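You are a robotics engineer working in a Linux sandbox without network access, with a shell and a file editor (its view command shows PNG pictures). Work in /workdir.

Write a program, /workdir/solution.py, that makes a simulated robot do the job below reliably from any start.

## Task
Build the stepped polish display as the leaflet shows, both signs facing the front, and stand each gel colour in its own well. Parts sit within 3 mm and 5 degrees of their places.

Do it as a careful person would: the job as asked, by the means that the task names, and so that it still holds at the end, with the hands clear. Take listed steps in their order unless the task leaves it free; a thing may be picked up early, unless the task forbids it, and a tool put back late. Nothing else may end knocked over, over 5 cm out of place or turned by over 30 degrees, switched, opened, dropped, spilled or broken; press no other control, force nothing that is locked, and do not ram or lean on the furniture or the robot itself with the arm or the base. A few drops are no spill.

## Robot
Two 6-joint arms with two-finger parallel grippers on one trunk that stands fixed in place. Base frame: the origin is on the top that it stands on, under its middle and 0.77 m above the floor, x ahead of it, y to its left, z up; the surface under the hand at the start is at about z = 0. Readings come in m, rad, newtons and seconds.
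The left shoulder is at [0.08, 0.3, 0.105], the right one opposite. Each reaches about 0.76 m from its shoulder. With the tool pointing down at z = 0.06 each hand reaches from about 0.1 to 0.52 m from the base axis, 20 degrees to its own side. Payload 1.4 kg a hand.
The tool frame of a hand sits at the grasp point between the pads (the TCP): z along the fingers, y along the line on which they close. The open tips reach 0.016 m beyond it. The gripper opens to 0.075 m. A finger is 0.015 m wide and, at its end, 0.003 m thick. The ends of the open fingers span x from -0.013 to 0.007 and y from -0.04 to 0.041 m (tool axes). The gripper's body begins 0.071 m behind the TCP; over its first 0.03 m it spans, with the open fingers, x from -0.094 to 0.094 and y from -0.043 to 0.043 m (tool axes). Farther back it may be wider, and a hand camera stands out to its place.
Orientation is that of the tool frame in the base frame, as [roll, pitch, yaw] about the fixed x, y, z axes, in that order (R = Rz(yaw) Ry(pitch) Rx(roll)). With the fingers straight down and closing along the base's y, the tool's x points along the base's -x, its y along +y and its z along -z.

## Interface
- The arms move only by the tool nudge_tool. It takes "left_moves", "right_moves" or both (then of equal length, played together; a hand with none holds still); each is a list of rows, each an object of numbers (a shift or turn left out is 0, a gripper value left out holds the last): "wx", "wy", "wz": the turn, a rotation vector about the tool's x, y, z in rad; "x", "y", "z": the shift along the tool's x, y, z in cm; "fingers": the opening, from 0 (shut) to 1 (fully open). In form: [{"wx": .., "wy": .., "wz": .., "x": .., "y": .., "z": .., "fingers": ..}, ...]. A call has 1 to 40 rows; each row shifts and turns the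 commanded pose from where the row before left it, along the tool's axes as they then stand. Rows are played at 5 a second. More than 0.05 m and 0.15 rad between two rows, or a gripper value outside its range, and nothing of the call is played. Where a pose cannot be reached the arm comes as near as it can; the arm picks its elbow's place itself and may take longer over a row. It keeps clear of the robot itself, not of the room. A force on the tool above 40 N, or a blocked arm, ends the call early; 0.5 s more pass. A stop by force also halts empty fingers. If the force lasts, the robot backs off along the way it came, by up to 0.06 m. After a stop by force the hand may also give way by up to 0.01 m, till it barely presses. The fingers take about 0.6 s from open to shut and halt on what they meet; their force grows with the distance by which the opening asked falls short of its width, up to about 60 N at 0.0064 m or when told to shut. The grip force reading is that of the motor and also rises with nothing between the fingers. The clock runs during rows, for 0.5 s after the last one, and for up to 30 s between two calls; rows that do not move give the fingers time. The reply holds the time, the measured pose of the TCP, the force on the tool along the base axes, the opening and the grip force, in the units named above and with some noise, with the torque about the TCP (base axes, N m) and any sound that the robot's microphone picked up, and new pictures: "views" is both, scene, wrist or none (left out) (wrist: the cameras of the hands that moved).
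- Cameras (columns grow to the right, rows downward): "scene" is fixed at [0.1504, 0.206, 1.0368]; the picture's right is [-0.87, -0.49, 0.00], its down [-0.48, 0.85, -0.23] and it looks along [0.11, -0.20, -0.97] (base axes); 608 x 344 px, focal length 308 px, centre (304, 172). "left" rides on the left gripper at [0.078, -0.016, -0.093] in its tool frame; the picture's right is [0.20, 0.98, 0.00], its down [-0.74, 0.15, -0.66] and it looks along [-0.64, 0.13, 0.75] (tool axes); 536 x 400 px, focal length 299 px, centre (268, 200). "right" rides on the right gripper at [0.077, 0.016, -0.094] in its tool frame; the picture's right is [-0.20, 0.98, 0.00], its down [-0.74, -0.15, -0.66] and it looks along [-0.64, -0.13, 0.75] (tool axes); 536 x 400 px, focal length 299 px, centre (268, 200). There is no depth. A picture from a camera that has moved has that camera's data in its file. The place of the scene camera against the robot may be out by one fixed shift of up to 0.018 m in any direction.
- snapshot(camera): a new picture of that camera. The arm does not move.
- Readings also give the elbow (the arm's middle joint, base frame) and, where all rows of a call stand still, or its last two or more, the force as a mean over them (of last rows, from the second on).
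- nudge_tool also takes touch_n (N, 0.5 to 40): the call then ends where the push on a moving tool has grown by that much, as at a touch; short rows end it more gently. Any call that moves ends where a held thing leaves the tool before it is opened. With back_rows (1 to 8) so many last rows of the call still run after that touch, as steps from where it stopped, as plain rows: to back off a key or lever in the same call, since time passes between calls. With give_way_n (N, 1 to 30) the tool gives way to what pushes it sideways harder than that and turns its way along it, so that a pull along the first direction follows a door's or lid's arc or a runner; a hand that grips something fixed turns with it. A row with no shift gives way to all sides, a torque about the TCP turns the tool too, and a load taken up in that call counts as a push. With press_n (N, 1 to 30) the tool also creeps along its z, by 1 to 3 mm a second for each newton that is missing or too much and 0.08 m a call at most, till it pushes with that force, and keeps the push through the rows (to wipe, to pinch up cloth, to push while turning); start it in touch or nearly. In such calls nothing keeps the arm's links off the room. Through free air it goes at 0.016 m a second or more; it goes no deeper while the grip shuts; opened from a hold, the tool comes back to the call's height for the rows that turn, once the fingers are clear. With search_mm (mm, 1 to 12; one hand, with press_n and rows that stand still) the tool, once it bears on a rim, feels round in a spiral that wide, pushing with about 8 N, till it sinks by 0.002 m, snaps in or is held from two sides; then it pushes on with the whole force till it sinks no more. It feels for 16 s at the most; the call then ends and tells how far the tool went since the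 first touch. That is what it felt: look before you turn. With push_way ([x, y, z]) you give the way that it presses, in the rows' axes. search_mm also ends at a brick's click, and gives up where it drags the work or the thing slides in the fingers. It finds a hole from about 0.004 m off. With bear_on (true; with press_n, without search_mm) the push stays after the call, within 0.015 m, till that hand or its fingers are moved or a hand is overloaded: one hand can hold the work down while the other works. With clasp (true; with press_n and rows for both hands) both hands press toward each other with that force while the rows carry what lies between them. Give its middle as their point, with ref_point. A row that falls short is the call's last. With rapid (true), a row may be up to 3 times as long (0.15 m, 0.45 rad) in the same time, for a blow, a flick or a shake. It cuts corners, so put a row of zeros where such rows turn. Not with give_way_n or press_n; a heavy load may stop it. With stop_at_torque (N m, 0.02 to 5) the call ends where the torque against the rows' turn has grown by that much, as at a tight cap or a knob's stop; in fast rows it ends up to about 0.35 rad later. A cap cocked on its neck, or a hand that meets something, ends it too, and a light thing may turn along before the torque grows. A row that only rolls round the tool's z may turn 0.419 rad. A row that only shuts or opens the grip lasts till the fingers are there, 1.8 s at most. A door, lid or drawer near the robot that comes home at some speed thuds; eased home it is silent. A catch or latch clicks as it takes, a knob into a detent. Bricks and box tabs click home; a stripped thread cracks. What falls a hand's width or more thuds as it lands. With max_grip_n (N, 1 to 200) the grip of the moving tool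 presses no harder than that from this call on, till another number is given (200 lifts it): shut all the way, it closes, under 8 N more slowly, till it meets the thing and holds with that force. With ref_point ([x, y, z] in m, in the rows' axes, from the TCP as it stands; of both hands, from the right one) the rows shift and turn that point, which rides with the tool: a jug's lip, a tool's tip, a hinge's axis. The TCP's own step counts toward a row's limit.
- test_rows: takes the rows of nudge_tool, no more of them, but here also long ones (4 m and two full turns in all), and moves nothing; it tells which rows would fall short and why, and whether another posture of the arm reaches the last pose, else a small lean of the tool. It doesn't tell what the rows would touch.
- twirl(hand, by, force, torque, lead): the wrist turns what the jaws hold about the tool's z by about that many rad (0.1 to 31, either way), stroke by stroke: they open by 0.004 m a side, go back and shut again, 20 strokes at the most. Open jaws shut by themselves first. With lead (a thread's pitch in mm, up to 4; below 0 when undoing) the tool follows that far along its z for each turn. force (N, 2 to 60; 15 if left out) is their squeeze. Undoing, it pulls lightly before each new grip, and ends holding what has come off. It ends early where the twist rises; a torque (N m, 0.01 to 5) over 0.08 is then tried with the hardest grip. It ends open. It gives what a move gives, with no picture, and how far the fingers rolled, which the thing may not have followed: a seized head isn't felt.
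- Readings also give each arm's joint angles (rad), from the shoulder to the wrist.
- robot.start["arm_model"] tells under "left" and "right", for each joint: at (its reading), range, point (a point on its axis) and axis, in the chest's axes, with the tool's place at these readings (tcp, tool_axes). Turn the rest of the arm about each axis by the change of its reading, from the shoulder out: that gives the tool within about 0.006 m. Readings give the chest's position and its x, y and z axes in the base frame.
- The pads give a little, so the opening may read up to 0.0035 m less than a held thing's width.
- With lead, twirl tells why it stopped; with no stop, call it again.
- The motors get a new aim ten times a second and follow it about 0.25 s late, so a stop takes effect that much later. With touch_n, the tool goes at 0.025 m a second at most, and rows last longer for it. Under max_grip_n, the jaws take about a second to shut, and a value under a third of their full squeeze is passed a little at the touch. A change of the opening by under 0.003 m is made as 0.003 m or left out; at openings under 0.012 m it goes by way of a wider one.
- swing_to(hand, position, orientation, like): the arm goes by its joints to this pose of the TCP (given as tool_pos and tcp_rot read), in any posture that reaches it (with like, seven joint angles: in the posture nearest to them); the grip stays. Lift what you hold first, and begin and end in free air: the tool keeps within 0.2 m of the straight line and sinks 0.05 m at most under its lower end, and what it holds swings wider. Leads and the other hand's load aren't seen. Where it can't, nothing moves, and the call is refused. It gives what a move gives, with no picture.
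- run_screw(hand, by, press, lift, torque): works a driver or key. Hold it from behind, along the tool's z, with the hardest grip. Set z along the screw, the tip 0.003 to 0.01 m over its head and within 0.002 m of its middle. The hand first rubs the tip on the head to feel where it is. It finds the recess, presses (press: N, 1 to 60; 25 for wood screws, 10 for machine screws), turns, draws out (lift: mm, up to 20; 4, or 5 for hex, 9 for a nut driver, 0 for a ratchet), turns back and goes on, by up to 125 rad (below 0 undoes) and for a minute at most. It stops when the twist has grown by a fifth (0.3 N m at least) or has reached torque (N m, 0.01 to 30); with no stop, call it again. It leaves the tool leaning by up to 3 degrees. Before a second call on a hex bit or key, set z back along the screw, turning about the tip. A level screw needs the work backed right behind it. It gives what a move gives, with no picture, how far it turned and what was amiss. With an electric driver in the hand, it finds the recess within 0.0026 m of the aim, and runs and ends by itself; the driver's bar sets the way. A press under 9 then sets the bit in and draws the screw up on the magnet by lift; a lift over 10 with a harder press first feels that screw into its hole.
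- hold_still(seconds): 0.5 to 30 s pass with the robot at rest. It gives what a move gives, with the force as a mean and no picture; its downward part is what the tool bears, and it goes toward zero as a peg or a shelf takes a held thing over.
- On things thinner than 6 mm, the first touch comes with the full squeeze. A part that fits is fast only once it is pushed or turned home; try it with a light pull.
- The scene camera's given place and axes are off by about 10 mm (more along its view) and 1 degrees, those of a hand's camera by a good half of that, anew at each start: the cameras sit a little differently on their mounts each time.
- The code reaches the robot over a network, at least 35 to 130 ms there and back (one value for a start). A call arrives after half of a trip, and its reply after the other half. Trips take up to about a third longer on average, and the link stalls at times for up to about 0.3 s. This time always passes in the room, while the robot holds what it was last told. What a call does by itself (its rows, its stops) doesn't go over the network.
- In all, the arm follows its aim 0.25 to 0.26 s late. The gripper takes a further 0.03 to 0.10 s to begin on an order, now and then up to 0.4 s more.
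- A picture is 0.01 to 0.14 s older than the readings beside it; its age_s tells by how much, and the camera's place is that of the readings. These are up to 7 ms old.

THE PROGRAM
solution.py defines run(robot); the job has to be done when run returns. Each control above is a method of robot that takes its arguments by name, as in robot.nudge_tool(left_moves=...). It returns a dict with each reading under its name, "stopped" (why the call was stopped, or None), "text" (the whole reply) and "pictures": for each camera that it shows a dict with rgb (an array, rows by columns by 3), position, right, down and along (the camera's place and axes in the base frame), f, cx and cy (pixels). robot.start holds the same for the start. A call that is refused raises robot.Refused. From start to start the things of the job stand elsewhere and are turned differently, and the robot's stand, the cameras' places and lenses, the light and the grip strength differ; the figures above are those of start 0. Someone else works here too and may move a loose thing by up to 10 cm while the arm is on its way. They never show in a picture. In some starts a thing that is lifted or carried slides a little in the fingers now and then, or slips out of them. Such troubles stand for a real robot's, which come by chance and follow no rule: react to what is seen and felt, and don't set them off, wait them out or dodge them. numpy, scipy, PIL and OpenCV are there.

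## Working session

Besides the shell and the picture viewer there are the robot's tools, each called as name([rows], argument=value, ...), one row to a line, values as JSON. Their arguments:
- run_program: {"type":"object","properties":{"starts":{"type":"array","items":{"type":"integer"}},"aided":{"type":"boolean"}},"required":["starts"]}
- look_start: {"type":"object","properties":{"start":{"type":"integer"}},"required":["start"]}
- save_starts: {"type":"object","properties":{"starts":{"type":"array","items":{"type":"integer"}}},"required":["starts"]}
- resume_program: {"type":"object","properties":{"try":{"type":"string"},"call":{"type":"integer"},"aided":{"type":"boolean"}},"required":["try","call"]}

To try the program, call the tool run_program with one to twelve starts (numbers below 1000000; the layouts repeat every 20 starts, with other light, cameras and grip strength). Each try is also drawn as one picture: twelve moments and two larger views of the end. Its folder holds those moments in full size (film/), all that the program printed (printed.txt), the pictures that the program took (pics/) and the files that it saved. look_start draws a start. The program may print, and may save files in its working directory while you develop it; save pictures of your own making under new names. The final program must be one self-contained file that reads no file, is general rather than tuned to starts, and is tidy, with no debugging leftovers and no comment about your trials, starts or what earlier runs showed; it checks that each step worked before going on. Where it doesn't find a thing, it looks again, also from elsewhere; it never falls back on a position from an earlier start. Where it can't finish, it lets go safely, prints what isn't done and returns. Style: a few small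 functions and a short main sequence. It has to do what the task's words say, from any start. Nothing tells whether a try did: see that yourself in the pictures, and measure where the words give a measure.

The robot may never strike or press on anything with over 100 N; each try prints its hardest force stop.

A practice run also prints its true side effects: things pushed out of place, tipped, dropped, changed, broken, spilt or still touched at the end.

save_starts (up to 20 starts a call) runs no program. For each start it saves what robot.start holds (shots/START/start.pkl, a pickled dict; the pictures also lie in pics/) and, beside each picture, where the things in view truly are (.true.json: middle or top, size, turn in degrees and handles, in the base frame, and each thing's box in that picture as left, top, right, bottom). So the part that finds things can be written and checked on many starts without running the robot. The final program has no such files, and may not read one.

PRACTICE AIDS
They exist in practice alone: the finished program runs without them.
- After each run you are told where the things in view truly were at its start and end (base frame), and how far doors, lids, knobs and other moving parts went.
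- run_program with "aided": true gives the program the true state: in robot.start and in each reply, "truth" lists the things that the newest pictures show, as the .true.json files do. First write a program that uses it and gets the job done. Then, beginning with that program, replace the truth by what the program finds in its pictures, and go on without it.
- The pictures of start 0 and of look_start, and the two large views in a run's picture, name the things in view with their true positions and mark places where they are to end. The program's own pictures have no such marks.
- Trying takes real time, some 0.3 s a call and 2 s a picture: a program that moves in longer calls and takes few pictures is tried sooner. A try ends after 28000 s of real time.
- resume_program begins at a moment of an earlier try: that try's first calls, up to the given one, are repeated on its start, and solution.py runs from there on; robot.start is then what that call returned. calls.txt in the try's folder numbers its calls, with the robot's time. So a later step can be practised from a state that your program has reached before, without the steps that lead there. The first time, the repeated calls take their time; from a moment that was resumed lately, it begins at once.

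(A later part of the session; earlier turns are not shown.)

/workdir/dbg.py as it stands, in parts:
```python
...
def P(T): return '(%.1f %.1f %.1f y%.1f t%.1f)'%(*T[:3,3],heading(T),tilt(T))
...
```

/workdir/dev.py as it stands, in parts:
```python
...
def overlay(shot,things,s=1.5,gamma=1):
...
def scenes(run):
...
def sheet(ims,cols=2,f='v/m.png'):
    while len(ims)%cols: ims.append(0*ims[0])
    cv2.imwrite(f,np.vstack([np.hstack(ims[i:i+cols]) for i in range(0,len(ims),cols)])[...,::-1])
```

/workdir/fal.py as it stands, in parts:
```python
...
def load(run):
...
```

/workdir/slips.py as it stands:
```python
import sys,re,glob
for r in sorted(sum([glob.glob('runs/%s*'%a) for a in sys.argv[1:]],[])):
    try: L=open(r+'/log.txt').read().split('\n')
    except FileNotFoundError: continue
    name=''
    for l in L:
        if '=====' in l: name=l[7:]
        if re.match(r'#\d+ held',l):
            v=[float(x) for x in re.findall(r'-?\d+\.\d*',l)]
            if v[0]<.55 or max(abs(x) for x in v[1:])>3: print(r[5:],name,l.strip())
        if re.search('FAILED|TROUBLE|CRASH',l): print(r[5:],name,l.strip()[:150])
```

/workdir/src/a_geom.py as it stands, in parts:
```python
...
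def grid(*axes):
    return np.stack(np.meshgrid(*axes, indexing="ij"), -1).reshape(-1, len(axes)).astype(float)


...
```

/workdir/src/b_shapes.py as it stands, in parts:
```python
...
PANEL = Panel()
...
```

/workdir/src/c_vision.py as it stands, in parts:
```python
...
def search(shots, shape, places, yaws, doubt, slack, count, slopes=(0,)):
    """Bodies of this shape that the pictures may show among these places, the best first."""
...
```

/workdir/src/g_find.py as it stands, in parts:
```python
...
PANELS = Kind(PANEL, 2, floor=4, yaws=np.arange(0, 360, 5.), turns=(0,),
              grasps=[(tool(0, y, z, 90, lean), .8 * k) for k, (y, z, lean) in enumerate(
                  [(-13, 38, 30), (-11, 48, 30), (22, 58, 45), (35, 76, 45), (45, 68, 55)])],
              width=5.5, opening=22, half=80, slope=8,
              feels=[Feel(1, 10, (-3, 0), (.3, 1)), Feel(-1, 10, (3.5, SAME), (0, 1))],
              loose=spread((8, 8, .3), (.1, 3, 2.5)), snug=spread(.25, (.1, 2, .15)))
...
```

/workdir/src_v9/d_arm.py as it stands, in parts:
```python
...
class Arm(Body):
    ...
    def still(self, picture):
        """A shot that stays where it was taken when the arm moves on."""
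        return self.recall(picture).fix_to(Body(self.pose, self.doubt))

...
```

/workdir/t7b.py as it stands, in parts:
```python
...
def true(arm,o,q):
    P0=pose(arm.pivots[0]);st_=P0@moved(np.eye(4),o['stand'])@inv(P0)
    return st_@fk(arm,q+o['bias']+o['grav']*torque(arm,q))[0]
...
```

run_program(starts=[60,54,62,63,64,65,66,67,68,69])

```text
start 60: the program ran to its end; ended at 1099 s after 879 calls; force stops 0; side effects: none; picture: runs/056_start60/film.png
truly, at the start (base frame, m): display base middle [0.286, 0.003, 0.008], turned 167.0 degrees; header sign middle [0.321, -0.511, 0.029], turned 179.0 degrees; price sign middle [0.436, 0.292, 0.022], turned -86.0 degrees; bottle shelf middle [0.231, 0.281, 0.02], turned -85.0 degrees; bottle shelf middle [0.304, 0.283, 0.02], turned -87.0 degrees; bottle shelf middle [0.378, 0.285, 0.02], turned -85.0 degrees; side panel middle [0.33, -0.461, 0.087], turned -91.0 degrees; side panel middle [0.33, -0.411, 0.087], turned -91.0 degrees; pink gel polish middle [0.354, -0.264, 0.04], turned -90.0 degrees; red gel polish middle [0.238, -0.322, 0.04], turned -90.0 degrees; orange gel polish middle [0.412, -0.206, 0.04], turned -90.0 degrees; yellow gel polish middle [0.296, -0.264, 0.04], turned -90.0 degrees; green gel polish middle [0.412, -0.322, 0.04], turned -90.0 degrees; teal gel polish middle [0.238, -0.206, 0.04], turned -90.0 degrees; blue gel polish middle [0.296, -0.322, 0.04], turned -90.0 degrees; purple gel polish middle [0.396, -0.252, 0.04], turned 88.0 degrees
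truly, at the end (base frame, m): display base middle [0.247, -0.002, 0.008], turned -91.0 degrees; header sign middle [0.324, -0.002, 0.166], turned -90.0 degrees; price sign middle [0.16, -0.001, 0.024], turned -91.0 degrees; bottle shelf middle [0.199, -0.001, 0.034], turned -91.0 degrees; bottle shelf middle [0.244, -0.002, 0.059], turned -91.0 degrees; bottle shelf middle [0.29, -0.002, 0.084], turned -90.0 degrees; side panel middle [0.254, -0.097, 0.088], turned -91.0 degrees; side panel middle [0.256, 0.093, 0.088], turned -91.0 degrees; pink gel polish middle [0.199, 0.063, 0.066], turned -76.0 degrees; red gel polish middle [0.199, 0.019, 0.066], turned -45.0 degrees; orange gel polish middle [0.198, -0.022, 0.066], turned -106.0 degrees; yellow gel polish middle [0.199, -0.064, 0.066], turned -91.0 degrees; green gel polish middle [0.244, 0.06, 0.091], turned -90.0 degrees; teal gel polish middle [0.243, 0.018, 0.091], turned -105.0 degrees; blue gel polish middle [0.242, -0.023, 0.091], turned -91.0 degrees; purple gel polish middle [0.243, -0.066, 0.091], turned 73.0 degrees
The display is finished.

start 54: the program ran to its end; ended at 1148 s after 936 calls; force stops 0; side effects: none; picture: runs/056_start54/film.png
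truly, at the start (base frame, m): display base middle [0.269, 0.032, 0.008], turned 82.0 degrees; header sign middle [0.273, -0.48, 0.029], turned -178.0 degrees; price sign middle [0.382, 0.336, 0.022], turned -91.0 degrees; bottle shelf middle [0.177, 0.343, 0.02], turned -90.0 degrees; bottle shelf middle [0.25, 0.338, 0.02], turned -92.0 degrees; bottle shelf middle [0.323, 0.334, 0.02], turned -91.0 degrees; side panel middle [0.279, -0.43, 0.087], turned -88.0 degrees; side panel middle [0.278, -0.38, 0.087], turned -88.0 degrees; pink gel polish middle [0.312, -0.221, 0.04], turned -93.0 degrees; red gel polish middle [0.193, -0.273, 0.04], turned -93.0 degrees; orange gel polish middle [0.372, -0.165, 0.04], turned -93.0 degrees; yellow gel polish middle [0.246, -0.231, 0.04], turned 170.0 degrees; green gel polish middle [0.367, -0.281, 0.04], turned -93.0 degrees; teal gel polish middle [0.198, -0.157, 0.04], turned -93.0 degrees; blue gel polish middle [0.251, -0.276, 0.04], turned -93.0 degrees; purple gel polish middle [0.37, -0.223, 0.04], turned -93.0 degrees
truly, at the end (base frame, m): display base middle [0.252, 0.029, 0.008], turned -89.0 degrees; header sign middle [0.33, 0.03, 0.166], turned -89.0 degrees; price sign middle [0.165, 0.028, 0.024], turned -89.0 degrees; bottle shelf middle [0.203, 0.029, 0.034], turned 91.0 degrees; bottle shelf middle [0.249, 0.029, 0.059], turned 91.0 degrees; bottle shelf middle [0.295, 0.03, 0.084], turned 90.0 degrees; side panel middle [0.261, -0.066, 0.088], turned -89.0 degrees; side panel middle [0.259, 0.124, 0.088], turned -89.0 degrees; pink gel polish middle [0.202, 0.092, 0.066], turned -91.0 degrees; red gel polish middle [0.202, 0.049, 0.066], turned -31.0 degrees; orange gel polish middle [0.203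, 0.008, 0.066], turned -107.0 degrees; yellow gel polish middle [0.203, -0.034, 0.066], turned -175.0 degrees; green gel polish middle [0.25, 0.092, 0.091], turned -77.0 degrees; teal gel polish middle [0.248, 0.051, 0.091], turned -122.0 degrees; blue gel polish middle [0.249, 0.009, 0.091], turned -47.0 degrees; purple gel polish middle [0.25, -0.034, 0.091], turned -106.0 degrees
The display is finished.

start 62: the program ran to its end; ended at 1363 s after 977 calls; force stops 0; side effects: none; picture: runs/056_start62/film.png
truly, at the start (base frame, m): display base middle [0.289, 0.034, 0.008], turned -88.0 degrees; header sign middle [0.237, -0.473, 0.029], turned 179.0 degrees; price sign middle [0.379, 0.34, 0.022], turned -94.0 degrees; bottle shelf middle [0.175, 0.358, 0.02], turned -93.0 degrees; bottle shelf middle [0.248, 0.35, 0.02], turned -95.0 degrees; bottle shelf middle [0.32, 0.341, 0.02], turned -94.0 degrees; side panel middle [0.245, -0.423, 0.087], turned -91.0 degrees; side panel middle [0.246, -0.373, 0.087], turned -91.0 degrees; pink gel polish middle [0.304, -0.214, 0.04], turned -90.0 degrees; red gel polish middle [0.188, -0.272, 0.04], turned -90.0 degrees; orange gel polish middle [0.377, -0.16, 0.04], turned 147.0 degrees; yellow gel polish middle [0.246, -0.214, 0.04], turned -90.0 degrees; green gel polish middle [0.362, -0.272, 0.04], turned -90.0 degrees; teal gel polish middle [0.188, -0.156, 0.04], turned -90.0 degrees; blue gel polish middle [0.246, -0.272, 0.04], turned -90.0 degrees; purple gel polish middle [0.362, -0.214, 0.04], turned -90.0 degrees
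truly, at the end (base frame, m): display base middle [0.253, 0.033, 0.008], turned -90.0 degrees; header sign middle [0.331, 0.032, 0.166], turned -91.0 degrees; price sign middle [0.166, 0.034, 0.024], turned -91.0 degrees; bottle shelf middle [0.205, 0.034, 0.034], turned 89.0 degrees; bottle shelf middle [0.25, 0.033, 0.059], turned 90.0 degrees; bottle shelf middle [0.296, 0.033, 0.084], turned 90.0 degrees; side panel middle [0.263, 0.128, 0.088], turned -90.0 degrees; side panel middle [0.261, -0.062, 0.088], turned -90.0 degrees; pink gel polish middle [0.205, 0.097, 0.066], turned -91.0 degrees; red gel polish middle [0.204, 0.055, 0.066], turned -46.0 degrees; orange gel polish middle [0.203, 0.013, 0.066], turned 131.0 degrees; yellow gel polish middle [0.204, -0.028, 0.066], turned -105.0 degrees; green gel polish middle [0.25, 0.096, 0.091], turned -76.0 degrees; teal gel polish middle [0.25, 0.054, 0.091], turned -121.0 degrees; blue gel polish middle [0.25, 0.014, 0.091], turned -76.0 degrees; purple gel polish middle [0.249, -0.029, 0.091], turned -106.0 degrees
The display is finished.

start 63: the program ran to its end; ended at 1103 s after 901 calls; force stops 0; side effects: none; picture: runs/056_start63/film.png
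truly, at the start (base frame, m): display base middle [0.302, -0.006, 0.008], turned -4.0 degrees; header sign middle [0.308, -0.518, 0.029], turned -173.0 degrees; price sign middle [0.43, 0.25, 0.022], turned -89.0 degrees; bottle shelf middle [0.225, 0.25, 0.02], turned -88.0 degrees; bottle shelf middle [0.298, 0.248, 0.02], turned -90.0 degrees; bottle shelf middle [0.371, 0.246, 0.02], turned -89.0 degrees; side panel middle [0.31, -0.468, 0.087], turned -83.0 degrees; side panel middle [0.304, -0.418, 0.087], turned -83.0 degrees; pink gel polish middle [0.354, -0.264, 0.04], turned -90.0 degrees; red gel polish middle [0.238, -0.322, 0.04], turned -90.0 degrees; orange gel polish middle [0.412, -0.206, 0.04], turned -90.0 degrees; yellow gel polish middle [0.296, -0.264, 0.04], turned -90.0 degrees; green gel polish middle [0.412, -0.322, 0.04], turned -90.0 degrees; teal gel polish middle [0.238, -0.206, 0.04], turned -90.0 degrees; blue gel polish middle [0.296, -0.322, 0.04], turned -90.0 degrees; purple gel polish middle [0.412, -0.264, 0.04], turned -90.0 degrees
truly, at the end (base frame, m): display base middle [0.254, -0.022, 0.008], turned -89.0 degrees; header sign middle [0.331, -0.021, 0.166], turned -89.0 degrees; price sign middle [0.167, -0.023, 0.024], turned -89.0 degrees; bottle shelf middle [0.205, -0.022, 0.034], turned -89.0 degrees; bottle shelf middle [0.251, -0.022, 0.059], turned -89.0 degrees; bottle shelf middle [0.297, -0.021, 0.084], turned -90.0 degrees; side panel middle [0.263, -0.117, 0.088], turned -89.0 degrees; side panel middle [0.261, 0.073, 0.088], turned -89.0 degrees; pink gel polish middle [0.204, 0.04, 0.066], turned -75.0 degrees; red gel polish middle [0.204, -0.002, 0.066], turned -60.0 degrees; orange gel polish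 middle [0.204, -0.044, 0.066], turned -104.0 degrees; yellow gel polish middle [0.204, -0.086, 0.066], turned -104.0 degrees; green gel polish middle [0.251, 0.041, 0.091], turned -90.0 degrees; teal gel polish middle [0.25, -0.001, 0.091], turned -105.0 degrees; blue gel polish middle [0.251, -0.043, 0.091], turned -90.0 degrees; purple gel polish middle [0.251, -0.085, 0.091], turned -90.0 degrees
The display is finished.

start 64: the program ran to its end; ended at 1208 s after 896 calls; force stops 0; side effects: none; picture: runs/056_start64/film.png
truly, at the start (base frame, m): display base middle [0.252, -0.009, 0.008], turned -162.0 degrees; header sign middle [0.335, -0.5, 0.029], turned 179.0 degrees; price sign middle [0.43, 0.291, 0.022], turned -88.0 degrees; bottle shelf middle [0.225, 0.287, 0.02], turned -87.0 degrees; bottle shelf middle [0.298, 0.286, 0.02], turned -89.0 degrees; bottle shelf middle [0.365, 0.349, 0.02], turned -89.0 degrees; side panel middle [0.344, -0.45, 0.087], turned -91.0 degrees; side panel middle [0.345, -0.4, 0.087], turned -91.0 degrees; pink gel polish middle [0.354, -0.264, 0.04], turned -90.0 degrees; red gel polish middle [0.238, -0.322, 0.04], turned -90.0 degrees; orange gel polish middle [0.412, -0.206, 0.04], turned -90.0 degrees; yellow gel polish middle [0.296, -0.264, 0.04], turned -90.0 degrees; green gel polish middle [0.412, -0.322, 0.04], turned -90.0 degrees; teal gel polish middle [0.25, -0.198, 0.04], turned 158.0 degrees; blue gel polish middle [0.296, -0.322, 0.04], turned -90.0 degrees; purple gel polish middle [0.412, -0.264, 0.04], turned -90.0 degrees
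truly, at the end (base frame, m): display base middle [0.253, 0.001, 0.008], turned -91.0 degrees; header sign middle [0.331, 0.001, 0.166], turned -91.0 degrees; price sign middle [0.166, 0.002, 0.024], turned -91.0 degrees; bottle shelf middle [0.204, 0.002, 0.034], turned -91.0 degrees; bottle shelf middle [0.25, 0.001, 0.059], turned -91.0 degrees; bottle shelf middle [0.296, 0.001, 0.084], turned 89.0 degrees; side panel middle [0.26, -0.093, 0.088], turned -91.0 degrees; side panel middle [0.262, 0.097, 0.088], turned -91.0 degrees; pink gel polish middle [0.204, 0.064, 0.066], turned -76.0 degrees; red gel polish middle [0.203, 0.022, 0.066], turned -46.0 degrees; orange gel polish middle [0.203, -0.02, 0.066], turned -105.0 degrees; yellow gel polish middle [0.202, -0.061, 0.066], turned -106.0 degrees; green gel polish middle [0.25, 0.063, 0.091], turned -76.0 degrees; teal gel polish middle [0.25, 0.023, 0.091], turned 142.0 degrees; blue gel polish middle [0.249, -0.02, 0.091], turned -91.0 degrees; purple gel polish middle [0.249, -0.061, 0.091], turned -90.0 degrees
The display is finished.

start 65: the program ran to its end; ended at 1177 s after 935 calls; force stops 0; side effects: none; picture: runs/056_start65/film.png
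truly, at the start (base frame, m): display base middle [0.358, 0.002, 0.008], turned -93.0 degrees; header sign middle [0.31, -0.511, 0.029], turned 179.0 degrees; price sign middle [0.435, 0.281, 0.022], turned -90.0 degrees; bottle shelf middle [0.222, 0.32, 0.02], turned 97.0 degrees; bottle shelf middle [0.303, 0.281, 0.02], turned -91.0 degrees; bottle shelf middle [0.376, 0.278, 0.02], turned -90.0 degrees; side panel middle [0.319, -0.461, 0.087], turned -91.0 degrees; side panel middle [0.321, -0.411, 0.087], turned -91.0 degrees; pink gel polish middle [0.354, -0.264, 0.04], turned -90.0 degrees; red gel polish middle [0.238, -0.322, 0.04], turned -90.0 degrees; orange gel polish middle [0.412, -0.206, 0.04], turned -90.0 degrees; yellow gel polish middle [0.296, -0.264, 0.04], turned -90.0 degrees; green gel polish middle [0.412, -0.322, 0.04], turned -90.0 degrees; teal gel polish middle [0.238, -0.206, 0.04], turned -90.0 degrees; blue gel polish middle [0.296, -0.322, 0.04], turned -90.0 degrees; purple gel polish middle [0.412, -0.264, 0.04], turned -90.0 degrees
truly, at the end (base frame, m): display base middle [0.255, -0.011, 0.008], turned -89.0 degrees; header sign middle [0.333, -0.009, 0.166], turned -89.0 degrees; price sign middle [0.168, -0.012, 0.024], turned -89.0 degrees; bottle shelf middle [0.207, -0.011, 0.034], turned -89.0 degrees; bottle shelf middle [0.253, -0.011, 0.059], turned -89.0 degrees; bottle shelf middle [0.299, -0.01, 0.084], turned -89.0 degrees; side panel middle [0.265, -0.105, 0.088], turned -89.0 degrees; side panel middle [0.262, 0.085, 0.088], turned -89.0 degrees; pink gel polish middle [0.207, 0.052, 0.066], turned -74.0 degrees; red gel polish middle [0.207, 0.011, 0.066], turned -45.0 degrees; orange gel polish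 middle [0.207, -0.031, 0.066], turned -90.0 degrees; yellow gel polish middle [0.207, -0.075, 0.066], turned -90.0 degrees; green gel polish middle [0.252, 0.052, 0.091], turned -89.0 degrees; teal gel polish middle [0.253, 0.012, 0.091], turned -105.0 degrees; blue gel polish middle [0.253, -0.032, 0.091], turned -89.0 degrees; purple gel polish middle [0.254, -0.074, 0.091], turned -89.0 degrees
The display is finished.

start 66: the program ran to its end; ended at 1520 s after 1219 calls; force stops 0; side effects: none; picture: runs/056_start66/film.png
truly, at the start (base frame, m): display base middle [0.219, 0.047, 0.008], turned -70.0 degrees; header sign middle [0.268, -0.481, 0.029], turned -166.0 degrees; price sign middle [0.381, 0.356, 0.022], turned -86.0 degrees; bottle shelf middle [0.176, 0.345, 0.02], turned -85.0 degrees; bottle shelf middle [0.249, 0.347, 0.02], turned -87.0 degrees; bottle shelf middle [0.322, 0.349, 0.02], turned -86.0 degrees; side panel middle [0.264, -0.43, 0.087], turned -76.0 degrees; side panel middle [0.252, -0.382, 0.087], turned -76.0 degrees; pink gel polish middle [0.304, -0.214, 0.04], turned -90.0 degrees; red gel polish middle [0.188, -0.272, 0.04], turned -90.0 degrees; orange gel polish middle [0.362, -0.156, 0.04], turned -90.0 degrees; yellow gel polish middle [0.246, -0.214, 0.04], turned -90.0 degrees; green gel polish middle [0.354, -0.27, 0.04], turned -86.0 degrees; teal gel polish middle [0.188, -0.156, 0.04], turned -90.0 degrees; blue gel polish middle [0.246, -0.272, 0.04], turned -90.0 degrees; purple gel polish middle [0.347, -0.207, 0.04], turned 171.0 degrees
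truly, at the end (base frame, m): display base middle [0.255, 0.033, 0.008], turned -90.0 degrees; header sign middle [0.333, 0.032, 0.166], turned -91.0 degrees; price sign middle [0.169, 0.034, 0.024], turned -90.0 degrees; bottle shelf middle [0.206, 0.033, 0.034], turned 89.0 degrees; bottle shelf middle [0.252, 0.033, 0.059], turned 89.0 degrees; bottle shelf middle [0.298, 0.033, 0.084], turned 89.0 degrees; side panel middle [0.262, -0.062, 0.088], turned -90.0 degrees; side panel middle [0.265, 0.128, 0.088], turned -90.0 degrees; pink gel polish middle [0.207, 0.095, 0.066], turned -91.0 degrees; red gel polish middle [0.205, 0.054, 0.066], turned -45.0 degrees; orange gel polish middle [0.206, 0.011, 0.066], turned -105.0 degrees; yellow gel polish middle [0.205, -0.031, 0.066], turned -75.0 degrees; green gel polish middle [0.253, 0.096, 0.091], turned -57.0 degrees; teal gel polish middle [0.252, 0.054, 0.091], turned -121.0 degrees; blue gel polish middle [0.252, 0.012, 0.091], turned -75.0 degrees; purple gel polish middle [0.251, -0.031, 0.091], turned 156.0 degrees
The display is finished.

start 67: the program ran to its end; ended at 1611 s after 1289 calls; force stops 0; side effects: none; picture: runs/056_start67/film.png
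truly, at the start (base frame, m): display base middle [0.31, -0.004, 0.008], turned 94.0 degrees; header sign middle [0.274, -0.51, 0.029], turned 180.0 degrees; price sign middle [0.381, 0.291, 0.022], turned -88.0 degrees; bottle shelf middle [0.176, 0.285, 0.02], turned -87.0 degrees; bottle shelf middle [0.249, 0.286, 0.02], turned -89.0 degrees; bottle shelf middle [0.322, 0.286, 0.02], turned -87.0 degrees; side panel middle [0.282, -0.46, 0.087], turned -90.0 degrees; side panel middle [0.282, -0.41, 0.087], turned -90.0 degrees; pink gel polish middle [0.308, -0.26, 0.04], turned -89.0 degrees; red gel polish middle [0.193, -0.32, 0.04], turned -89.0 degrees; orange gel polish middle [0.365, -0.201, 0.04], turned -89.0 degrees; yellow gel polish middle [0.25, -0.261, 0.04], turned -89.0 degrees; green gel polish middle [0.367, -0.317, 0.04], turned -89.0 degrees; teal gel polish middle [0.191, -0.204, 0.04], turned -89.0 degrees; blue gel polish middle [0.251, -0.319, 0.04], turned -89.0 degrees; purple gel polish middle [0.366, -0.259, 0.04], turned -89.0 degrees
truly, at the end (base frame, m): display base middle [0.259, -0.004, 0.008], turned -90.0 degrees; header sign middle [0.336, -0.003, 0.166], turned -90.0 degrees; price sign middle [0.172, -0.005, 0.024], turned -90.0 degrees; bottle shelf middle [0.211, -0.004, 0.034], turned -90.0 degrees; bottle shelf middle [0.256, -0.004, 0.059], turned -90.0 degrees; bottle shelf middle [0.302, -0.004, 0.084], turned -90.0 degrees; side panel middle [0.268, -0.099, 0.088], turned -90.0 degrees; side panel middle [0.267, 0.091, 0.088], turned -90.0 degrees; pink gel polish middle [0.21, 0.058, 0.066], turned -89.0 degrees; red gel polish middle [0.211, 0.017, 0.066], turned -134.0 degrees; orange gel polish middle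 [0.21, -0.026, 0.066], turned -89.0 degrees; yellow gel polish middle [0.211, -0.068, 0.066], turned -58.0 degrees; green gel polish middle [0.256, 0.059, 0.091], turned -89.0 degrees; teal gel polish middle [0.255, 0.016, 0.091], turned -104.0 degrees; blue gel polish middle [0.255, -0.025, 0.091], turned -59.0 degrees; purple gel polish middle [0.256, -0.068, 0.091], turned -89.0 degrees
The display is finished.

start 68: the program ran to its end; ended at 969 s after 672 calls; force stops 0; side effects: none; picture: runs/056_start68/film.png
truly, at the start (base frame, m): display base middle [0.3, 0.067, 0.008], turned -1.0 degrees; header sign middle [0.347, -0.464, 0.029], turned -178.0 degrees; price sign middle [0.434, 0.339, 0.022], turned -94.0 degrees; bottle shelf middle [0.23, 0.357, 0.02], turned -93.0 degrees; bottle shelf middle [0.302, 0.349, 0.02], turned -95.0 degrees; bottle shelf middle [0.375, 0.341, 0.02], turned -94.0 degrees; side panel middle [0.353, -0.414, 0.087], turned -88.0 degrees; side panel middle [0.351, -0.374, 0.086], turned -88.0 degrees; pink gel polish middle [0.365, -0.211, 0.04], turned -90.0 degrees; red gel polish middle [0.249, -0.269, 0.04], turned -90.0 degrees; orange gel polish middle [0.422, -0.153, 0.04], turned -90.0 degrees; yellow gel polish middle [0.307, -0.224, 0.04], turned 107.0 degrees; green gel polish middle [0.423, -0.269, 0.04], turned -90.0 degrees; teal gel polish middle [0.248, -0.153, 0.04], turned -90.0 degrees; blue gel polish middle [0.307, -0.269, 0.04], turned -90.0 degrees; purple gel polish middle [0.422, -0.211, 0.04], turned -90.0 degrees
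truly, at the end (base frame, m): display base middle [0.253, 0.031, 0.008], turned -89.0 degrees; header sign middle [0.331, 0.032, 0.166], turned -89.0 degrees; bottle shelf middle [0.204, 0.031, 0.034], turned 91.0 degrees; bottle shelf middle [0.251, 0.031, 0.059], turned 91.0 degrees; bottle shelf middle [0.297, 0.032, 0.084], turned 91.0 degrees; side panel middle [0.26, 0.126, 0.089], turned -89.0 degrees; side panel middle [0.262, -0.064, 0.089], turned -89.0 degrees; pink gel polish middle [0.362, -0.183, 0.04], turned -83.0 degrees; red gel polish middle [0.254, -0.254, 0.04], turned -83.0 degrees; orange gel polish middle [0.413, -0.118, 0.04], turned -83.0 degrees; yellow gel polish middle [0.306, -0.202, 0.04], turned 114.0 degrees; green gel polish middle [0.437, -0.188, 0.018], turned -17.0 degrees; teal gel polish middle [0.24, -0.139, 0.04], turned -83.0 degrees; blue gel polish middle [0.311, -0.247, 0.04], turned -83.0 degrees; purple gel polish middle [0.417, -0.173, 0.04], turned -80.0 degrees; brown gel polish middle [0.296, 0.012, 0.116], turned 102.0 degrees
Stopped, because a part was not found standing anywhere. Not done: green, teal, blue, purple, pink, red, orange, yellow

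start 69: the program ran to its end; ended at 1022 s after 788 calls; force stops 0; side effects: none; picture: runs/056_start69/film.png
truly, at the start (base frame, m): display base middle [0.333, 0.062, 0.008], turned 5.0 degrees; header sign middle [0.281, -0.471, 0.029], turned -170.0 degrees; price sign middle [0.439, 0.325, 0.022], turned -94.0 degrees; bottle shelf middle [0.235, 0.342, 0.02], turned -93.0 degrees; bottle shelf middle [0.317, 0.309, 0.02], turned 89.0 degrees; bottle shelf middle [0.38, 0.326, 0.02], turned -93.0 degrees; side panel middle [0.281, -0.42, 0.087], turned -80.0 degrees; side panel middle [0.273, -0.371, 0.087], turned -80.0 degrees; pink gel polish middle [0.354, -0.214, 0.04], turned -90.0 degrees; red gel polish middle [0.238, -0.272, 0.04], turned -90.0 degrees; orange gel polish middle [0.412, -0.156, 0.04], turned -90.0 degrees; yellow gel polish middle [0.296, -0.214, 0.04], turned -90.0 degrees; green gel polish middle [0.412, -0.272, 0.04], turned -90.0 degrees; teal gel polish middle [0.225, -0.153, 0.04], turned -152.0 degrees; blue gel polish middle [0.296, -0.272, 0.04], turned -90.0 degrees; purple gel polish middle [0.428, -0.224, 0.04], turned 80.0 degrees
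truly, at the end (base frame, m): display base middle [0.253, 0.03, 0.008], turned -90.0 degrees; header sign middle [0.33, 0.031, 0.166], turned -90.0 degrees; price sign middle [0.166, 0.03, 0.024], turned -90.0 degrees; bottle shelf middle [0.204, 0.03, 0.034], turned 90.0 degrees; bottle shelf middle [0.25, 0.03, 0.059], turned -90.0 degrees; bottle shelf middle [0.296, 0.03, 0.084], turned 90.0 degrees; side panel middle [0.262, -0.065, 0.088], turned -90.0 degrees; side panel middle [0.26, 0.125, 0.088], turned -90.0 degrees; pink gel polish middle [0.204, 0.093, 0.066], turned -89.0 degrees; red gel polish middle [0.205, 0.051, 0.066], turned -60.0 degrees; orange gel polish middle [0.203, 0.009, 0.066], turned -105.0 degrees; yellow gel polish middle [0.205, -0.033, 0.066], turned -105.0 degrees; green gel polish middle [0.249, 0.094, 0.091], turned -90.0 degrees; teal gel polish middle [0.25, 0.052, 0.091], turned 163.0 degrees; blue gel polish middle [0.25, 0.009, 0.091], turned -90.0 degrees; purple gel polish middle [0.251, -0.032, 0.091], turned 67.0 degrees
The display is finished.
```

```bash
cd /workdir; python3 slips.py 056; grep -nE '=====|FAILED|TROUBLE|go |via' runs/056_start68/log.txt | cut -c1-200
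```

```text
056_start54 left side panel #8 held 0.89 153 [-0.12 -0.   -0.85  0.02 -3.41 -0.01]
056_start54 back shelf #69 held 0.96 244 [ 1.23 -0.07 -4.29  0.01  0.84 -0.1 ]
056_start54 header sign #80 held 0.95 119 [-0.    0.13  4.7   0.01  0.12 -0.03]
056_start54 header sign #82 held 0.9 115 [-0.59  0.02 -8.4  -0.02  1.34  0.09]
056_start60 left side panel #7 held 0.9 205 [-1.11  0.07 -8.3   0.21  0.1  -0.12]
056_start60 middle shelf FAILED complete it is not where it was
056_start60 middle shelf #47 held 0.97 169 [ 0.3  -0.   -5.36 -0.    0.73 -0.03]
056_start60 header sign #75 held 0.86 143 [ 0.04 -0.04  3.5  -0.05  0.22  0.05]
056_start60 brown #115 held 0.8 193 [  0.68   0.07 -14.01   0.17   2.75  -0.01]
056_start62 left side panel FAILED complete the left side panel does not sit in its place
056_start62 header sign #74 held 0.67 138 [0.03 0.03 4.72 0.02 0.25 0.06]
056_start63 header sign #71 held 0.85 140 [ 0.    0.1   3.98  0.09 -0.37 -0.  ]
056_start64 middle shelf FAILED complete it is not where it was
056_start64 header sign #70 held 0.81 134 [-0.    0.12  3.13  0.17 -0.01 -0.09]
056_start64 red #173 held 0.49 167 [-0.09  0.24  0.7   0.23  0.09  0.  ]
056_start65 header sign #81 held 0.85 124 [-0.    0.08  3.97 -0.03 -0.18  0.03]
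056_start66 left side panel FAILED complete the left side panel does not sit in its place
056_start66 header sign #74 held 0.89 142 [-0.03  0.16  6.77  0.16  0.82  0.19]
056_start66 header sign FAILED complete it did not go in
056_start67 left side panel FAILED complete the left side panel does not sit in its place
056_start67 right side panel FAILED complete the right side panel does not sit in its place
056_start67 header sign #101 held 0.84 125 [ 0.08  0.03  3.76 -0.09 -0.32 -0.01]
056_start67 price sign FAILED complete it did not go in
056_start68 header sign #58 held 0.78 106 [-0.    0.01  5.62 -0.1   0.16  0.04]
056_start69 header sign #59 held 0.85 138 [-0.    0.1   4.5   0.03 -0.21  0.03]
29: ===== left side panel
50: ===== right side panel
89: ===== front shelf
114: ===== middle shelf
138: ===== back shelf
147: go left (369.0 344.8 58.5 y-94.0 t156.4) (285.6 29.1 130.7 y91.0 t156.1) 0.75
171: ===== header sign
221: ===== price sign
263: ===== white
284: ===== grey
305: ===== brown
325: ===== black
327: go right (299.7 12.1 168.7 y-179.3 t145.4) (359.2 -125.8 113.7 y-150.0 t145.0) 0.52
336: go right (352.6 -127.6 89.5 y-150.2 t146.6) (295.0 -31.7 169.1 y-179.9 t145.7) 2.59
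348: ===== green
```

View /workdir/runs/056_start68/film.png

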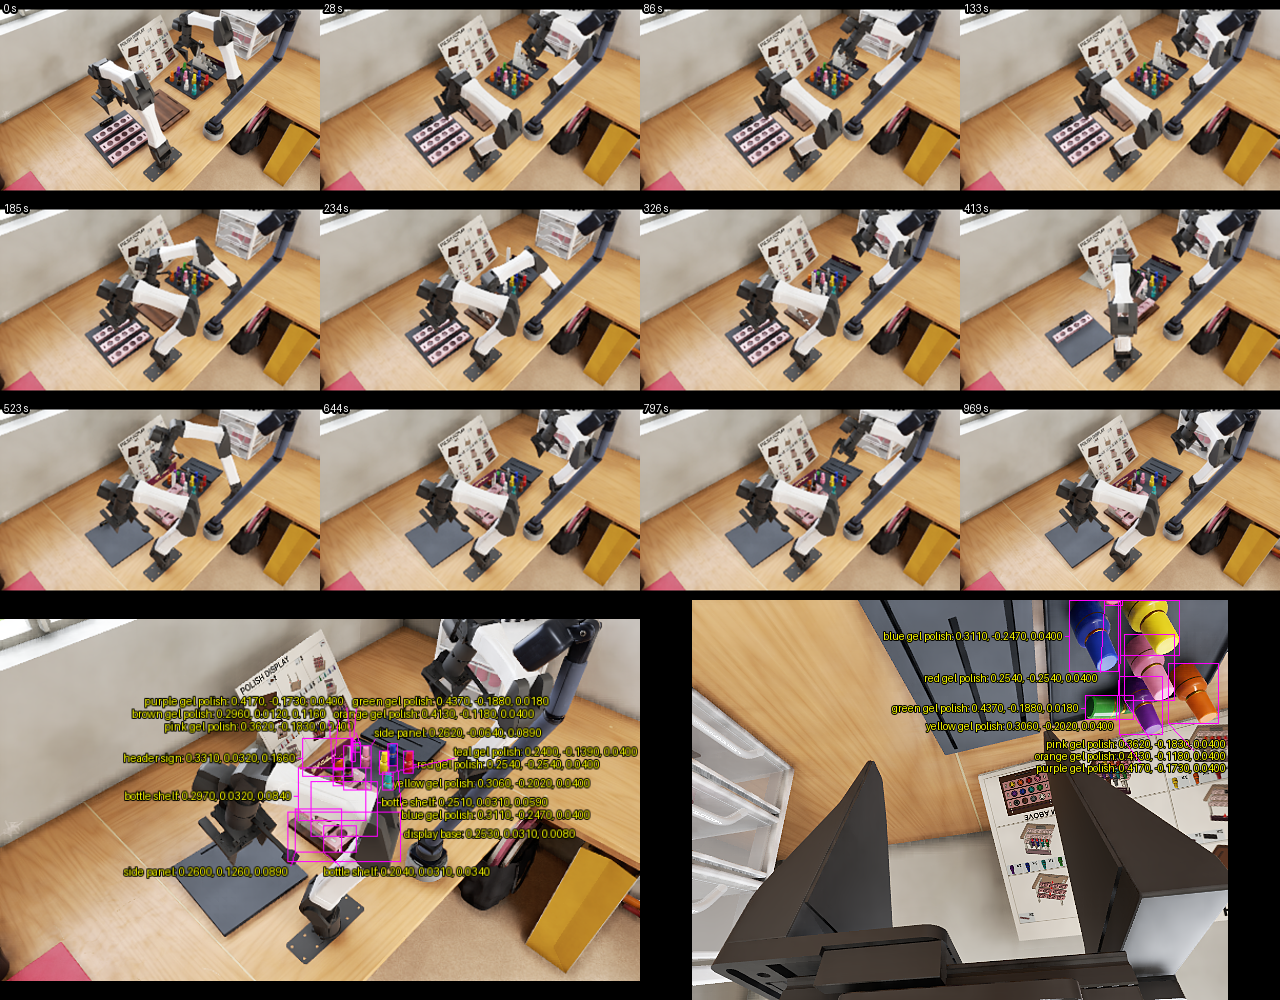

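```bash
cd /workdir; sed -n '1,60p' runs/056_start68/log.txt | cut -c1-200; sed -n '1,45p' runs/056_start68/calls.txt | cut -c1-160
```

```text
 calibration [0.6  1.28 0.39 0.23 0.55 0.66 0.39 0.36 0.91]
 hues yellow 0.00/1.57 red 0.20/0.90 orange 0.02/0.91 pink 0.03/0.61 blue 0.00/1.09 brown 0.15/0.90 white 0.02/0.61 black 0.01/2.17 teal 0.01/2.10 green 0.02/1.70 grey 0.00/1.36 purple 0.05/1.09
#1 found 
   PANEL (356.7 -417.9 4.1 y-86.9 t0.3) 0.63 
   yellow (309.5 -225.5 4.0 y0.0 t0.0) 0.79 
   red (251.6 -272.1 4.4 y0.0 t0.0) 0.77 
   orange (426.9 -152.6 3.4 y0.0 t0.0) 0.75 
   pink (367.8 -212.0 3.8 y0.0 t0.0) 0.74 
   blue (310.4 -271.0 3.7 y0.0 t0.0) 0.71 
   brown (240.3 -214.7 3.9 y0.0 t0.0) 0.69 
   white (308.9 -154.2 4.0 y0.0 t0.0) 0.67 
   black (368.8 -153.0 3.5 y0.0 t0.0) 0.65 
   teal (251.0 -154.1 4.0 y0.0 t0.0) 0.65 
   green (427.4 -270.0 3.5 y0.0 t0.0) 0.64 
   grey (368.0 -270.2 3.8 y0.0 t0.0) 0.63 
   purple (427.6 -211.7 3.7 y0.0 t0.0) 0.56 
   HEADER (351.2 -468.6 4.0 y-177.6 t0.2) 0.75
#2 found 
   SHELF (301.5 348.4 12.0 y85.2 t0.0) 0.93 
   SHELF (374.7 340.5 12.0 y86.7 t0.0) 0.93 
   SHELF (229.1 356.3 12.0 y87.1 t0.0) 0.81 
   PRICE (433.4 338.4 3.9 y-93.7 t1.1) 0.65
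 chose right -2.11 (210.0 -79.2 25.0 y-180.0 t165.0)
#3 reach (299.8 66.8 0.0 y-0.9 t0.0) 0.98 162
#4 reach (299.6 66.4 0.0 y-0.9 t0.0) 0.97 145
   over [ -4.43  -0.99 -14.46   0.02  -0.25  -0.26]
   down [-0.16 -1.17 -0.49  0.08 -0.35 -0.04]
 take 21.3 [-0.83  0.62 -0.48 -0.2  -0.23 -0.04]
 ===== left side panel
 chose right 1.48 (343.7 -418.4 42.1 y-176.7 t150.0)
#5 reach (354.8 -417.6 4.1 y-87.6 t0.5) 0.86 294
#6 reach (354.6 -417.2 4.1 y-87.6 t0.6) 0.92 299
   over [ -7.98   0.04 -13.19  -0.    -0.05  -0.07]
   down [-0.49  0.06 -0.33 -0.   -0.05 -0.07]
 take 5.5 [ 0.58  0.59  0.54  0.1  -0.01  0.37]
#7 held 0.87 165 [-0.27  0.05  1.    0.01 -0.52  0.18]
 chose right -2.63 (247.9 123.3 42.2 y-179.8 t149.5)
#8 held 0.94 166 [ 0.19 -0.11  0.24 -0.11  0.21  0.01]
#9 align [1.0, 0.95]
    is [ 5.27 -0.55 22.19 -0.73 -0.96 -0.25]
#10 held 0.93 169 [ 0.02  0.    0.02  0.06 -0.02 -0.05]
#11 align [0.98, 0.94]
    is [ 0.36 -5.81 20.96 -3.17 -0.12  0.32]
     peck 1 10 [-0.09 -2.78 -6.09] [-0.01 -3.  ] [ 0.  -2.6  0.8]
     peck -1 10 [ 0.25  0.05 -3.79] [-0.07  3.5 ] [-0.7  0.   0.2]
   push [-0.84 -0.53  1.7 ] [ 0.04 -0.53  2.06] [-0.6  0.9  1.6]
   push [-0.83 -0.35  1.75] [ 0.16 -0.35  1.79] [-0.6 -0.2  3.4]
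#12 free
   sits PANEL 0.95 312 0.25 [ 0.05  0.06  0.08  0.01 -0.07  0.06]
 ===== right side panel
 hues red 0.07/0.75 yellow 0.00/1.60 pink 0.06/0.63 orange 0.02/0.96 blue 0.01/1.13 brown 0.30/0.75 black 0.00/1.00 teal 0.04/2.08 white 0.00/0.63 purple 0.08/1.13 grey 0.08/1.15
#13 found 
   PANEL (363.2 -313.4 4.0 y-84.5 t0.3) 0.73 
   red (257.0 -256.9 4.1 y0.0 t0.0) 0.78 
   yellow (309.1 -204.3 4.0 y0.0 t0.0) 0.77 
   pink (365.1 -184.3 3.9 y0.0 t0.0) 0.76 
   orange (417.6 -118.9 3.4 y0.0 t0.0) 0.73 
   blue (314.8 -249.4 3.7 y0.0 t0.0) 0.73 
   brown (238.8 -201.5 4.1 y0.0 t0.0) 0.69 
   black (359.2 -125.8 3.7 y0.0 t0.0) 0.68 
1 2.4 s nudge_tool
2 4.8 s nudge_tool
3 7.2 s nudge_tool
4 7.3 s snapshot
5 8.5 s nudge_tool
6 8.6 s snapshot
7 8.6 s snapshot
8 11.2 s nudge_tool
9 11.3 s snapshot
10 11.4 s snapshot
11 15.4 s nudge_tool
12 15.5 s snapshot
13 15.5 s snapshot
14 17.5 s nudge_tool
15 17.6 s snapshot
16 17.7 s snapshot
17 20.9 s nudge_tool
18 21.0 s snapshot
19 21.0 s snapshot
20 28.0 s nudge_tool
21 31.4 s nudge_tool
22 31.5 s snapshot
23 31.6 s snapshot
24 32.8 s nudge_tool
25 32.8 s snapshot
26 32.9 s snapshot
27 35.5 s nudge_tool
28 35.6 s snapshot
29 35.7 s snapshot
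30 39.7 s nudge_tool
31 39.8 s snapshot
32 39.8 s snapshot
33 41.8 s nudge_tool
34 41.9 s snapshot
35 42.0 s snapshot
36 45.2 s nudge_tool
37 45.3 s snapshot
38 45.3 s snapshot
39 52.3 s nudge_tool
40 86.5 s nudge_tool
41 86.5 s snapshot
42 86.6 s snapshot
43 88.6 s nudge_tool
44 88.7 s snapshot
45 88.8 s snapshot
```

```bash
cd /workdir; cat > t_id.py <<'EOF'
from fal import *
for run in sys.argv[1:]:
    cell,g=load(run);sc=scenes(run)
    num=lambda f:int(f.split('/')[-1].split('_')[0])
    a=num(sc[1]['file']);b=num(sc[2]['file'])
    pics=[p for p in g if a<=num(p['file'])<b and p['cam']=='right']
    print(run,[p['file'][-13:] for p in pics])
    shots=[cell.right.still(p) for p in pics]
    places = grid(np.arange(130, 520, 6), -np.arange(60, 660, 6), [4])
    for slopes in ((0,),(-7,0,7)):
        t=time.time()
        r=search(shots,PANEL,places,PANELS.yaws,PANELS.loose,3,7,slopes)
        print(slopes,round(time.time()-t,1),*['\n  %s %.2f %.2f'%(P(x.pose),x.merit,x.support) for x in r])
    sheet([overlay(s,r[:2],1) for s in shots],3,'v/m_%s.png'%run[-2:])
EOF
OMP_NUM_THREADS=1 python3 t_id.py 056_start68 052_start61; python3 - <<'EOF'
import json,glob
for s in range(20):
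    d={(t['name'],tuple(t['centre'])):t for f in glob.glob(f'/workdir/shots/{s}/pics/*.true.json') for t in json.load(open(f))['things']}
    print(s,[(t['centre'],t['yaw'],t['foot_top_z']) for t in d.values() if 'panel' in t['name']])
EOF
```

```text
056_start68 ['050_right.png', '053_right.png', '057_right.png', '061_right.png', '064_right.png', '068_right.png']
(0,) 12.0 
  (356.1 -417.7 4.1 y-87.0 t0.3) 0.64 0.82 
  (354.2 -369.5 4.0 y-88.5 t3.3) 0.42 0.58 
  (509.6 -451.0 4.0 y59.7 t0.5) 0.30 0.43 
  (502.7 -414.1 4.0 y91.8 t0.8) 0.29 0.40 
  (388.8 -416.9 4.0 y-85.1 t1.2) 0.29 0.42 
  (504.6 -441.7 4.0 y67.5 t0.4) 0.27 0.39 
  (513.0 -474.1 4.1 y45.2 t1.2) 0.25 0.37
(-7, 0, 7) 32.2 
  (354.5 -365.8 4.1 y-87.6 t7.5) 0.69 0.87 
  (356.1 -417.7 4.1 y-87.0 t0.3) 0.64 0.82 
  (356.4 -420.2 3.4 y-89.1 t1.8) 0.50 0.69 
  (502.1 -424.7 4.1 y44.5 t7.0) 0.30 0.41 
  (502.7 -414.1 4.0 y91.8 t0.8) 0.29 0.40 
  (388.8 -416.9 4.0 y-85.1 t1.2) 0.29 0.42 
  (353.3 -370.6 4.0 y-96.2 t2.1) 0.29 0.41
052_start61 ['049_right.png', '052_right.png', '056_right.png', '060_right.png', '063_right.png']
(0,) 14.4 
  (220.9 -476.3 3.9 y-74.5 t0.1) 0.64 0.85 
  (234.3 -524.4 3.9 y-74.7 t0.2) 0.61 0.89 
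  (238.8 -539.6 4.0 y-60.2 t0.3) 0.30 0.48 
  (218.7 -469.4 4.0 y-89.0 t0.1) 0.28 0.43 
  (250.3 -470.7 4.2 y-77.2 t0.8) 0.22 0.32 
  (445.5 -271.6 4.0 y-178.2 t1.4) 0.22 0.35 
  (231.2 -485.8 4.0 y-67.7 t1.1) 0.20 0.32
(-7, 0, 7) 39.9 
  (220.9 -476.3 3.9 y-74.5 t0.1) 0.64 0.85 
  (237.7 -530.1 4.3 y-74.9 t7.4) 0.34 0.49 
  (224.2 -488.1 3.6 y-77.5 t6.7) 0.34 0.48 
  (219.3 -474.4 4.0 y-69.1 t4.3) 0.31 0.46 
  (217.9 -468.6 4.1 y-89.1 t6.0) 0.28 0.40 
  (219.4 -465.7 3.6 y-84.7 t5.2) 0.27 0.41 
  (250.3 -470.7 4.2 y-77.2 t0.8) 0.22 0.32
0 [([0.33, -0.461, 0.087], -91.0, [0.004, 0.169]), ([0.33, -0.411, 0.087], -91.0, [0.004, 0.169])]
1 [([0.233, -0.524, 0.087], -75.0, [0.004, 0.169]), ([0.22, -0.476, 0.087], -75.0, [0.004, 0.169])]
2 [([0.245, -0.423, 0.087], -91.0, [0.004, 0.169]), ([0.246, -0.373, 0.087], -91.0, [0.004, 0.169])]
3 [([0.31, -0.468, 0.087], -83.0, [0.004, 0.169]), ([0.304, -0.418, 0.087], -83.0, [0.004, 0.169])]
4 [([0.344, -0.45, 0.087], -91.0, [0.004, 0.169]), ([0.345, -0.4, 0.087], -91.0, [0.004, 0.169])]
5 [([0.319, -0.461, 0.087], -91.0, [0.004, 0.169]), ([0.321, -0.411, 0.087], -91.0, [0.004, 0.169])]
6 [([0.264, -0.43, 0.087], -76.0, [0.004, 0.169]), ([0.252, -0.382, 0.087], -76.0, [0.004, 0.169])]
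7 [([0.282, -0.46, 0.087], -90.0, [0.004, 0.169]), ([0.282, -0.41, 0.087], -90.0, [0.004, 0.169])]
8 [([0.353, -0.414, 0.087], -88.0, [0.004, 0.169]), ([0.351, -0.374, 0.086], -88.0, [0.004, 0.168])]
9 [([0.281, -0.42, 0.087], -80.0, [0.004, 0.169]), ([0.273, -0.371, 0.087], -80.0, [0.004, 0.169])]
10 [([0.291, -0.412, 0.087], -91.0, [0.004, 0.169]), ([0.292, -0.362, 0.087], -91.0, [0.004, 0.169])]
11 [([0.312, -0.45, 0.087], -90.0, [0.004, 0.169]), ([0.312, -0.4, 0.087], -90.0, [0.004, 0.169])]
12 [([0.306, -0.429, 0.087], -87.0, [0.004, 0.169]), ([0.303, -0.379, 0.087], -87.0, [0.004, 0.169])]
13 [([0.264, -0.498, 0.087], -89.0, [0.004, 0.169]), ([0.263, -0.448, 0.087], -89.0, [0.004, 0.169])]
14 [([0.279, -0.43, 0.087], -88.0, [0.004, 0.169]), ([0.278, -0.38, 0.087], -88.0, [0.004, 0.169])]
15 [([0.328, -0.477, 0.087], -91.0, [0.004, 0.169]), ([0.329, -0.427, 0.087], -91.0, [0.004, 0.169])]
16 [([0.264, -0.478, 0.087], -81.0, [0.004, 0.169]), ([0.256, -0.429, 0.087], -81.0, [0.004, 0.169])]
17 [([0.325, -0.477, 0.087], -83.0, [0.004, 0.169]), ([0.319, -0.427, 0.087], -83.0, [0.004, 0.169])]
18 [([0.268, -0.43, 0.087], -83.0, [0.004, 0.169]), ([0.262, -0.38, 0.087], -83.0, [0.004, 0.169])]
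19 [([0.292, -0.475, 0.087], -92.0, [0.004, 0.169]), ([0.294, -0.425, 0.087], -92.0, [0.004, 0.169])]
```

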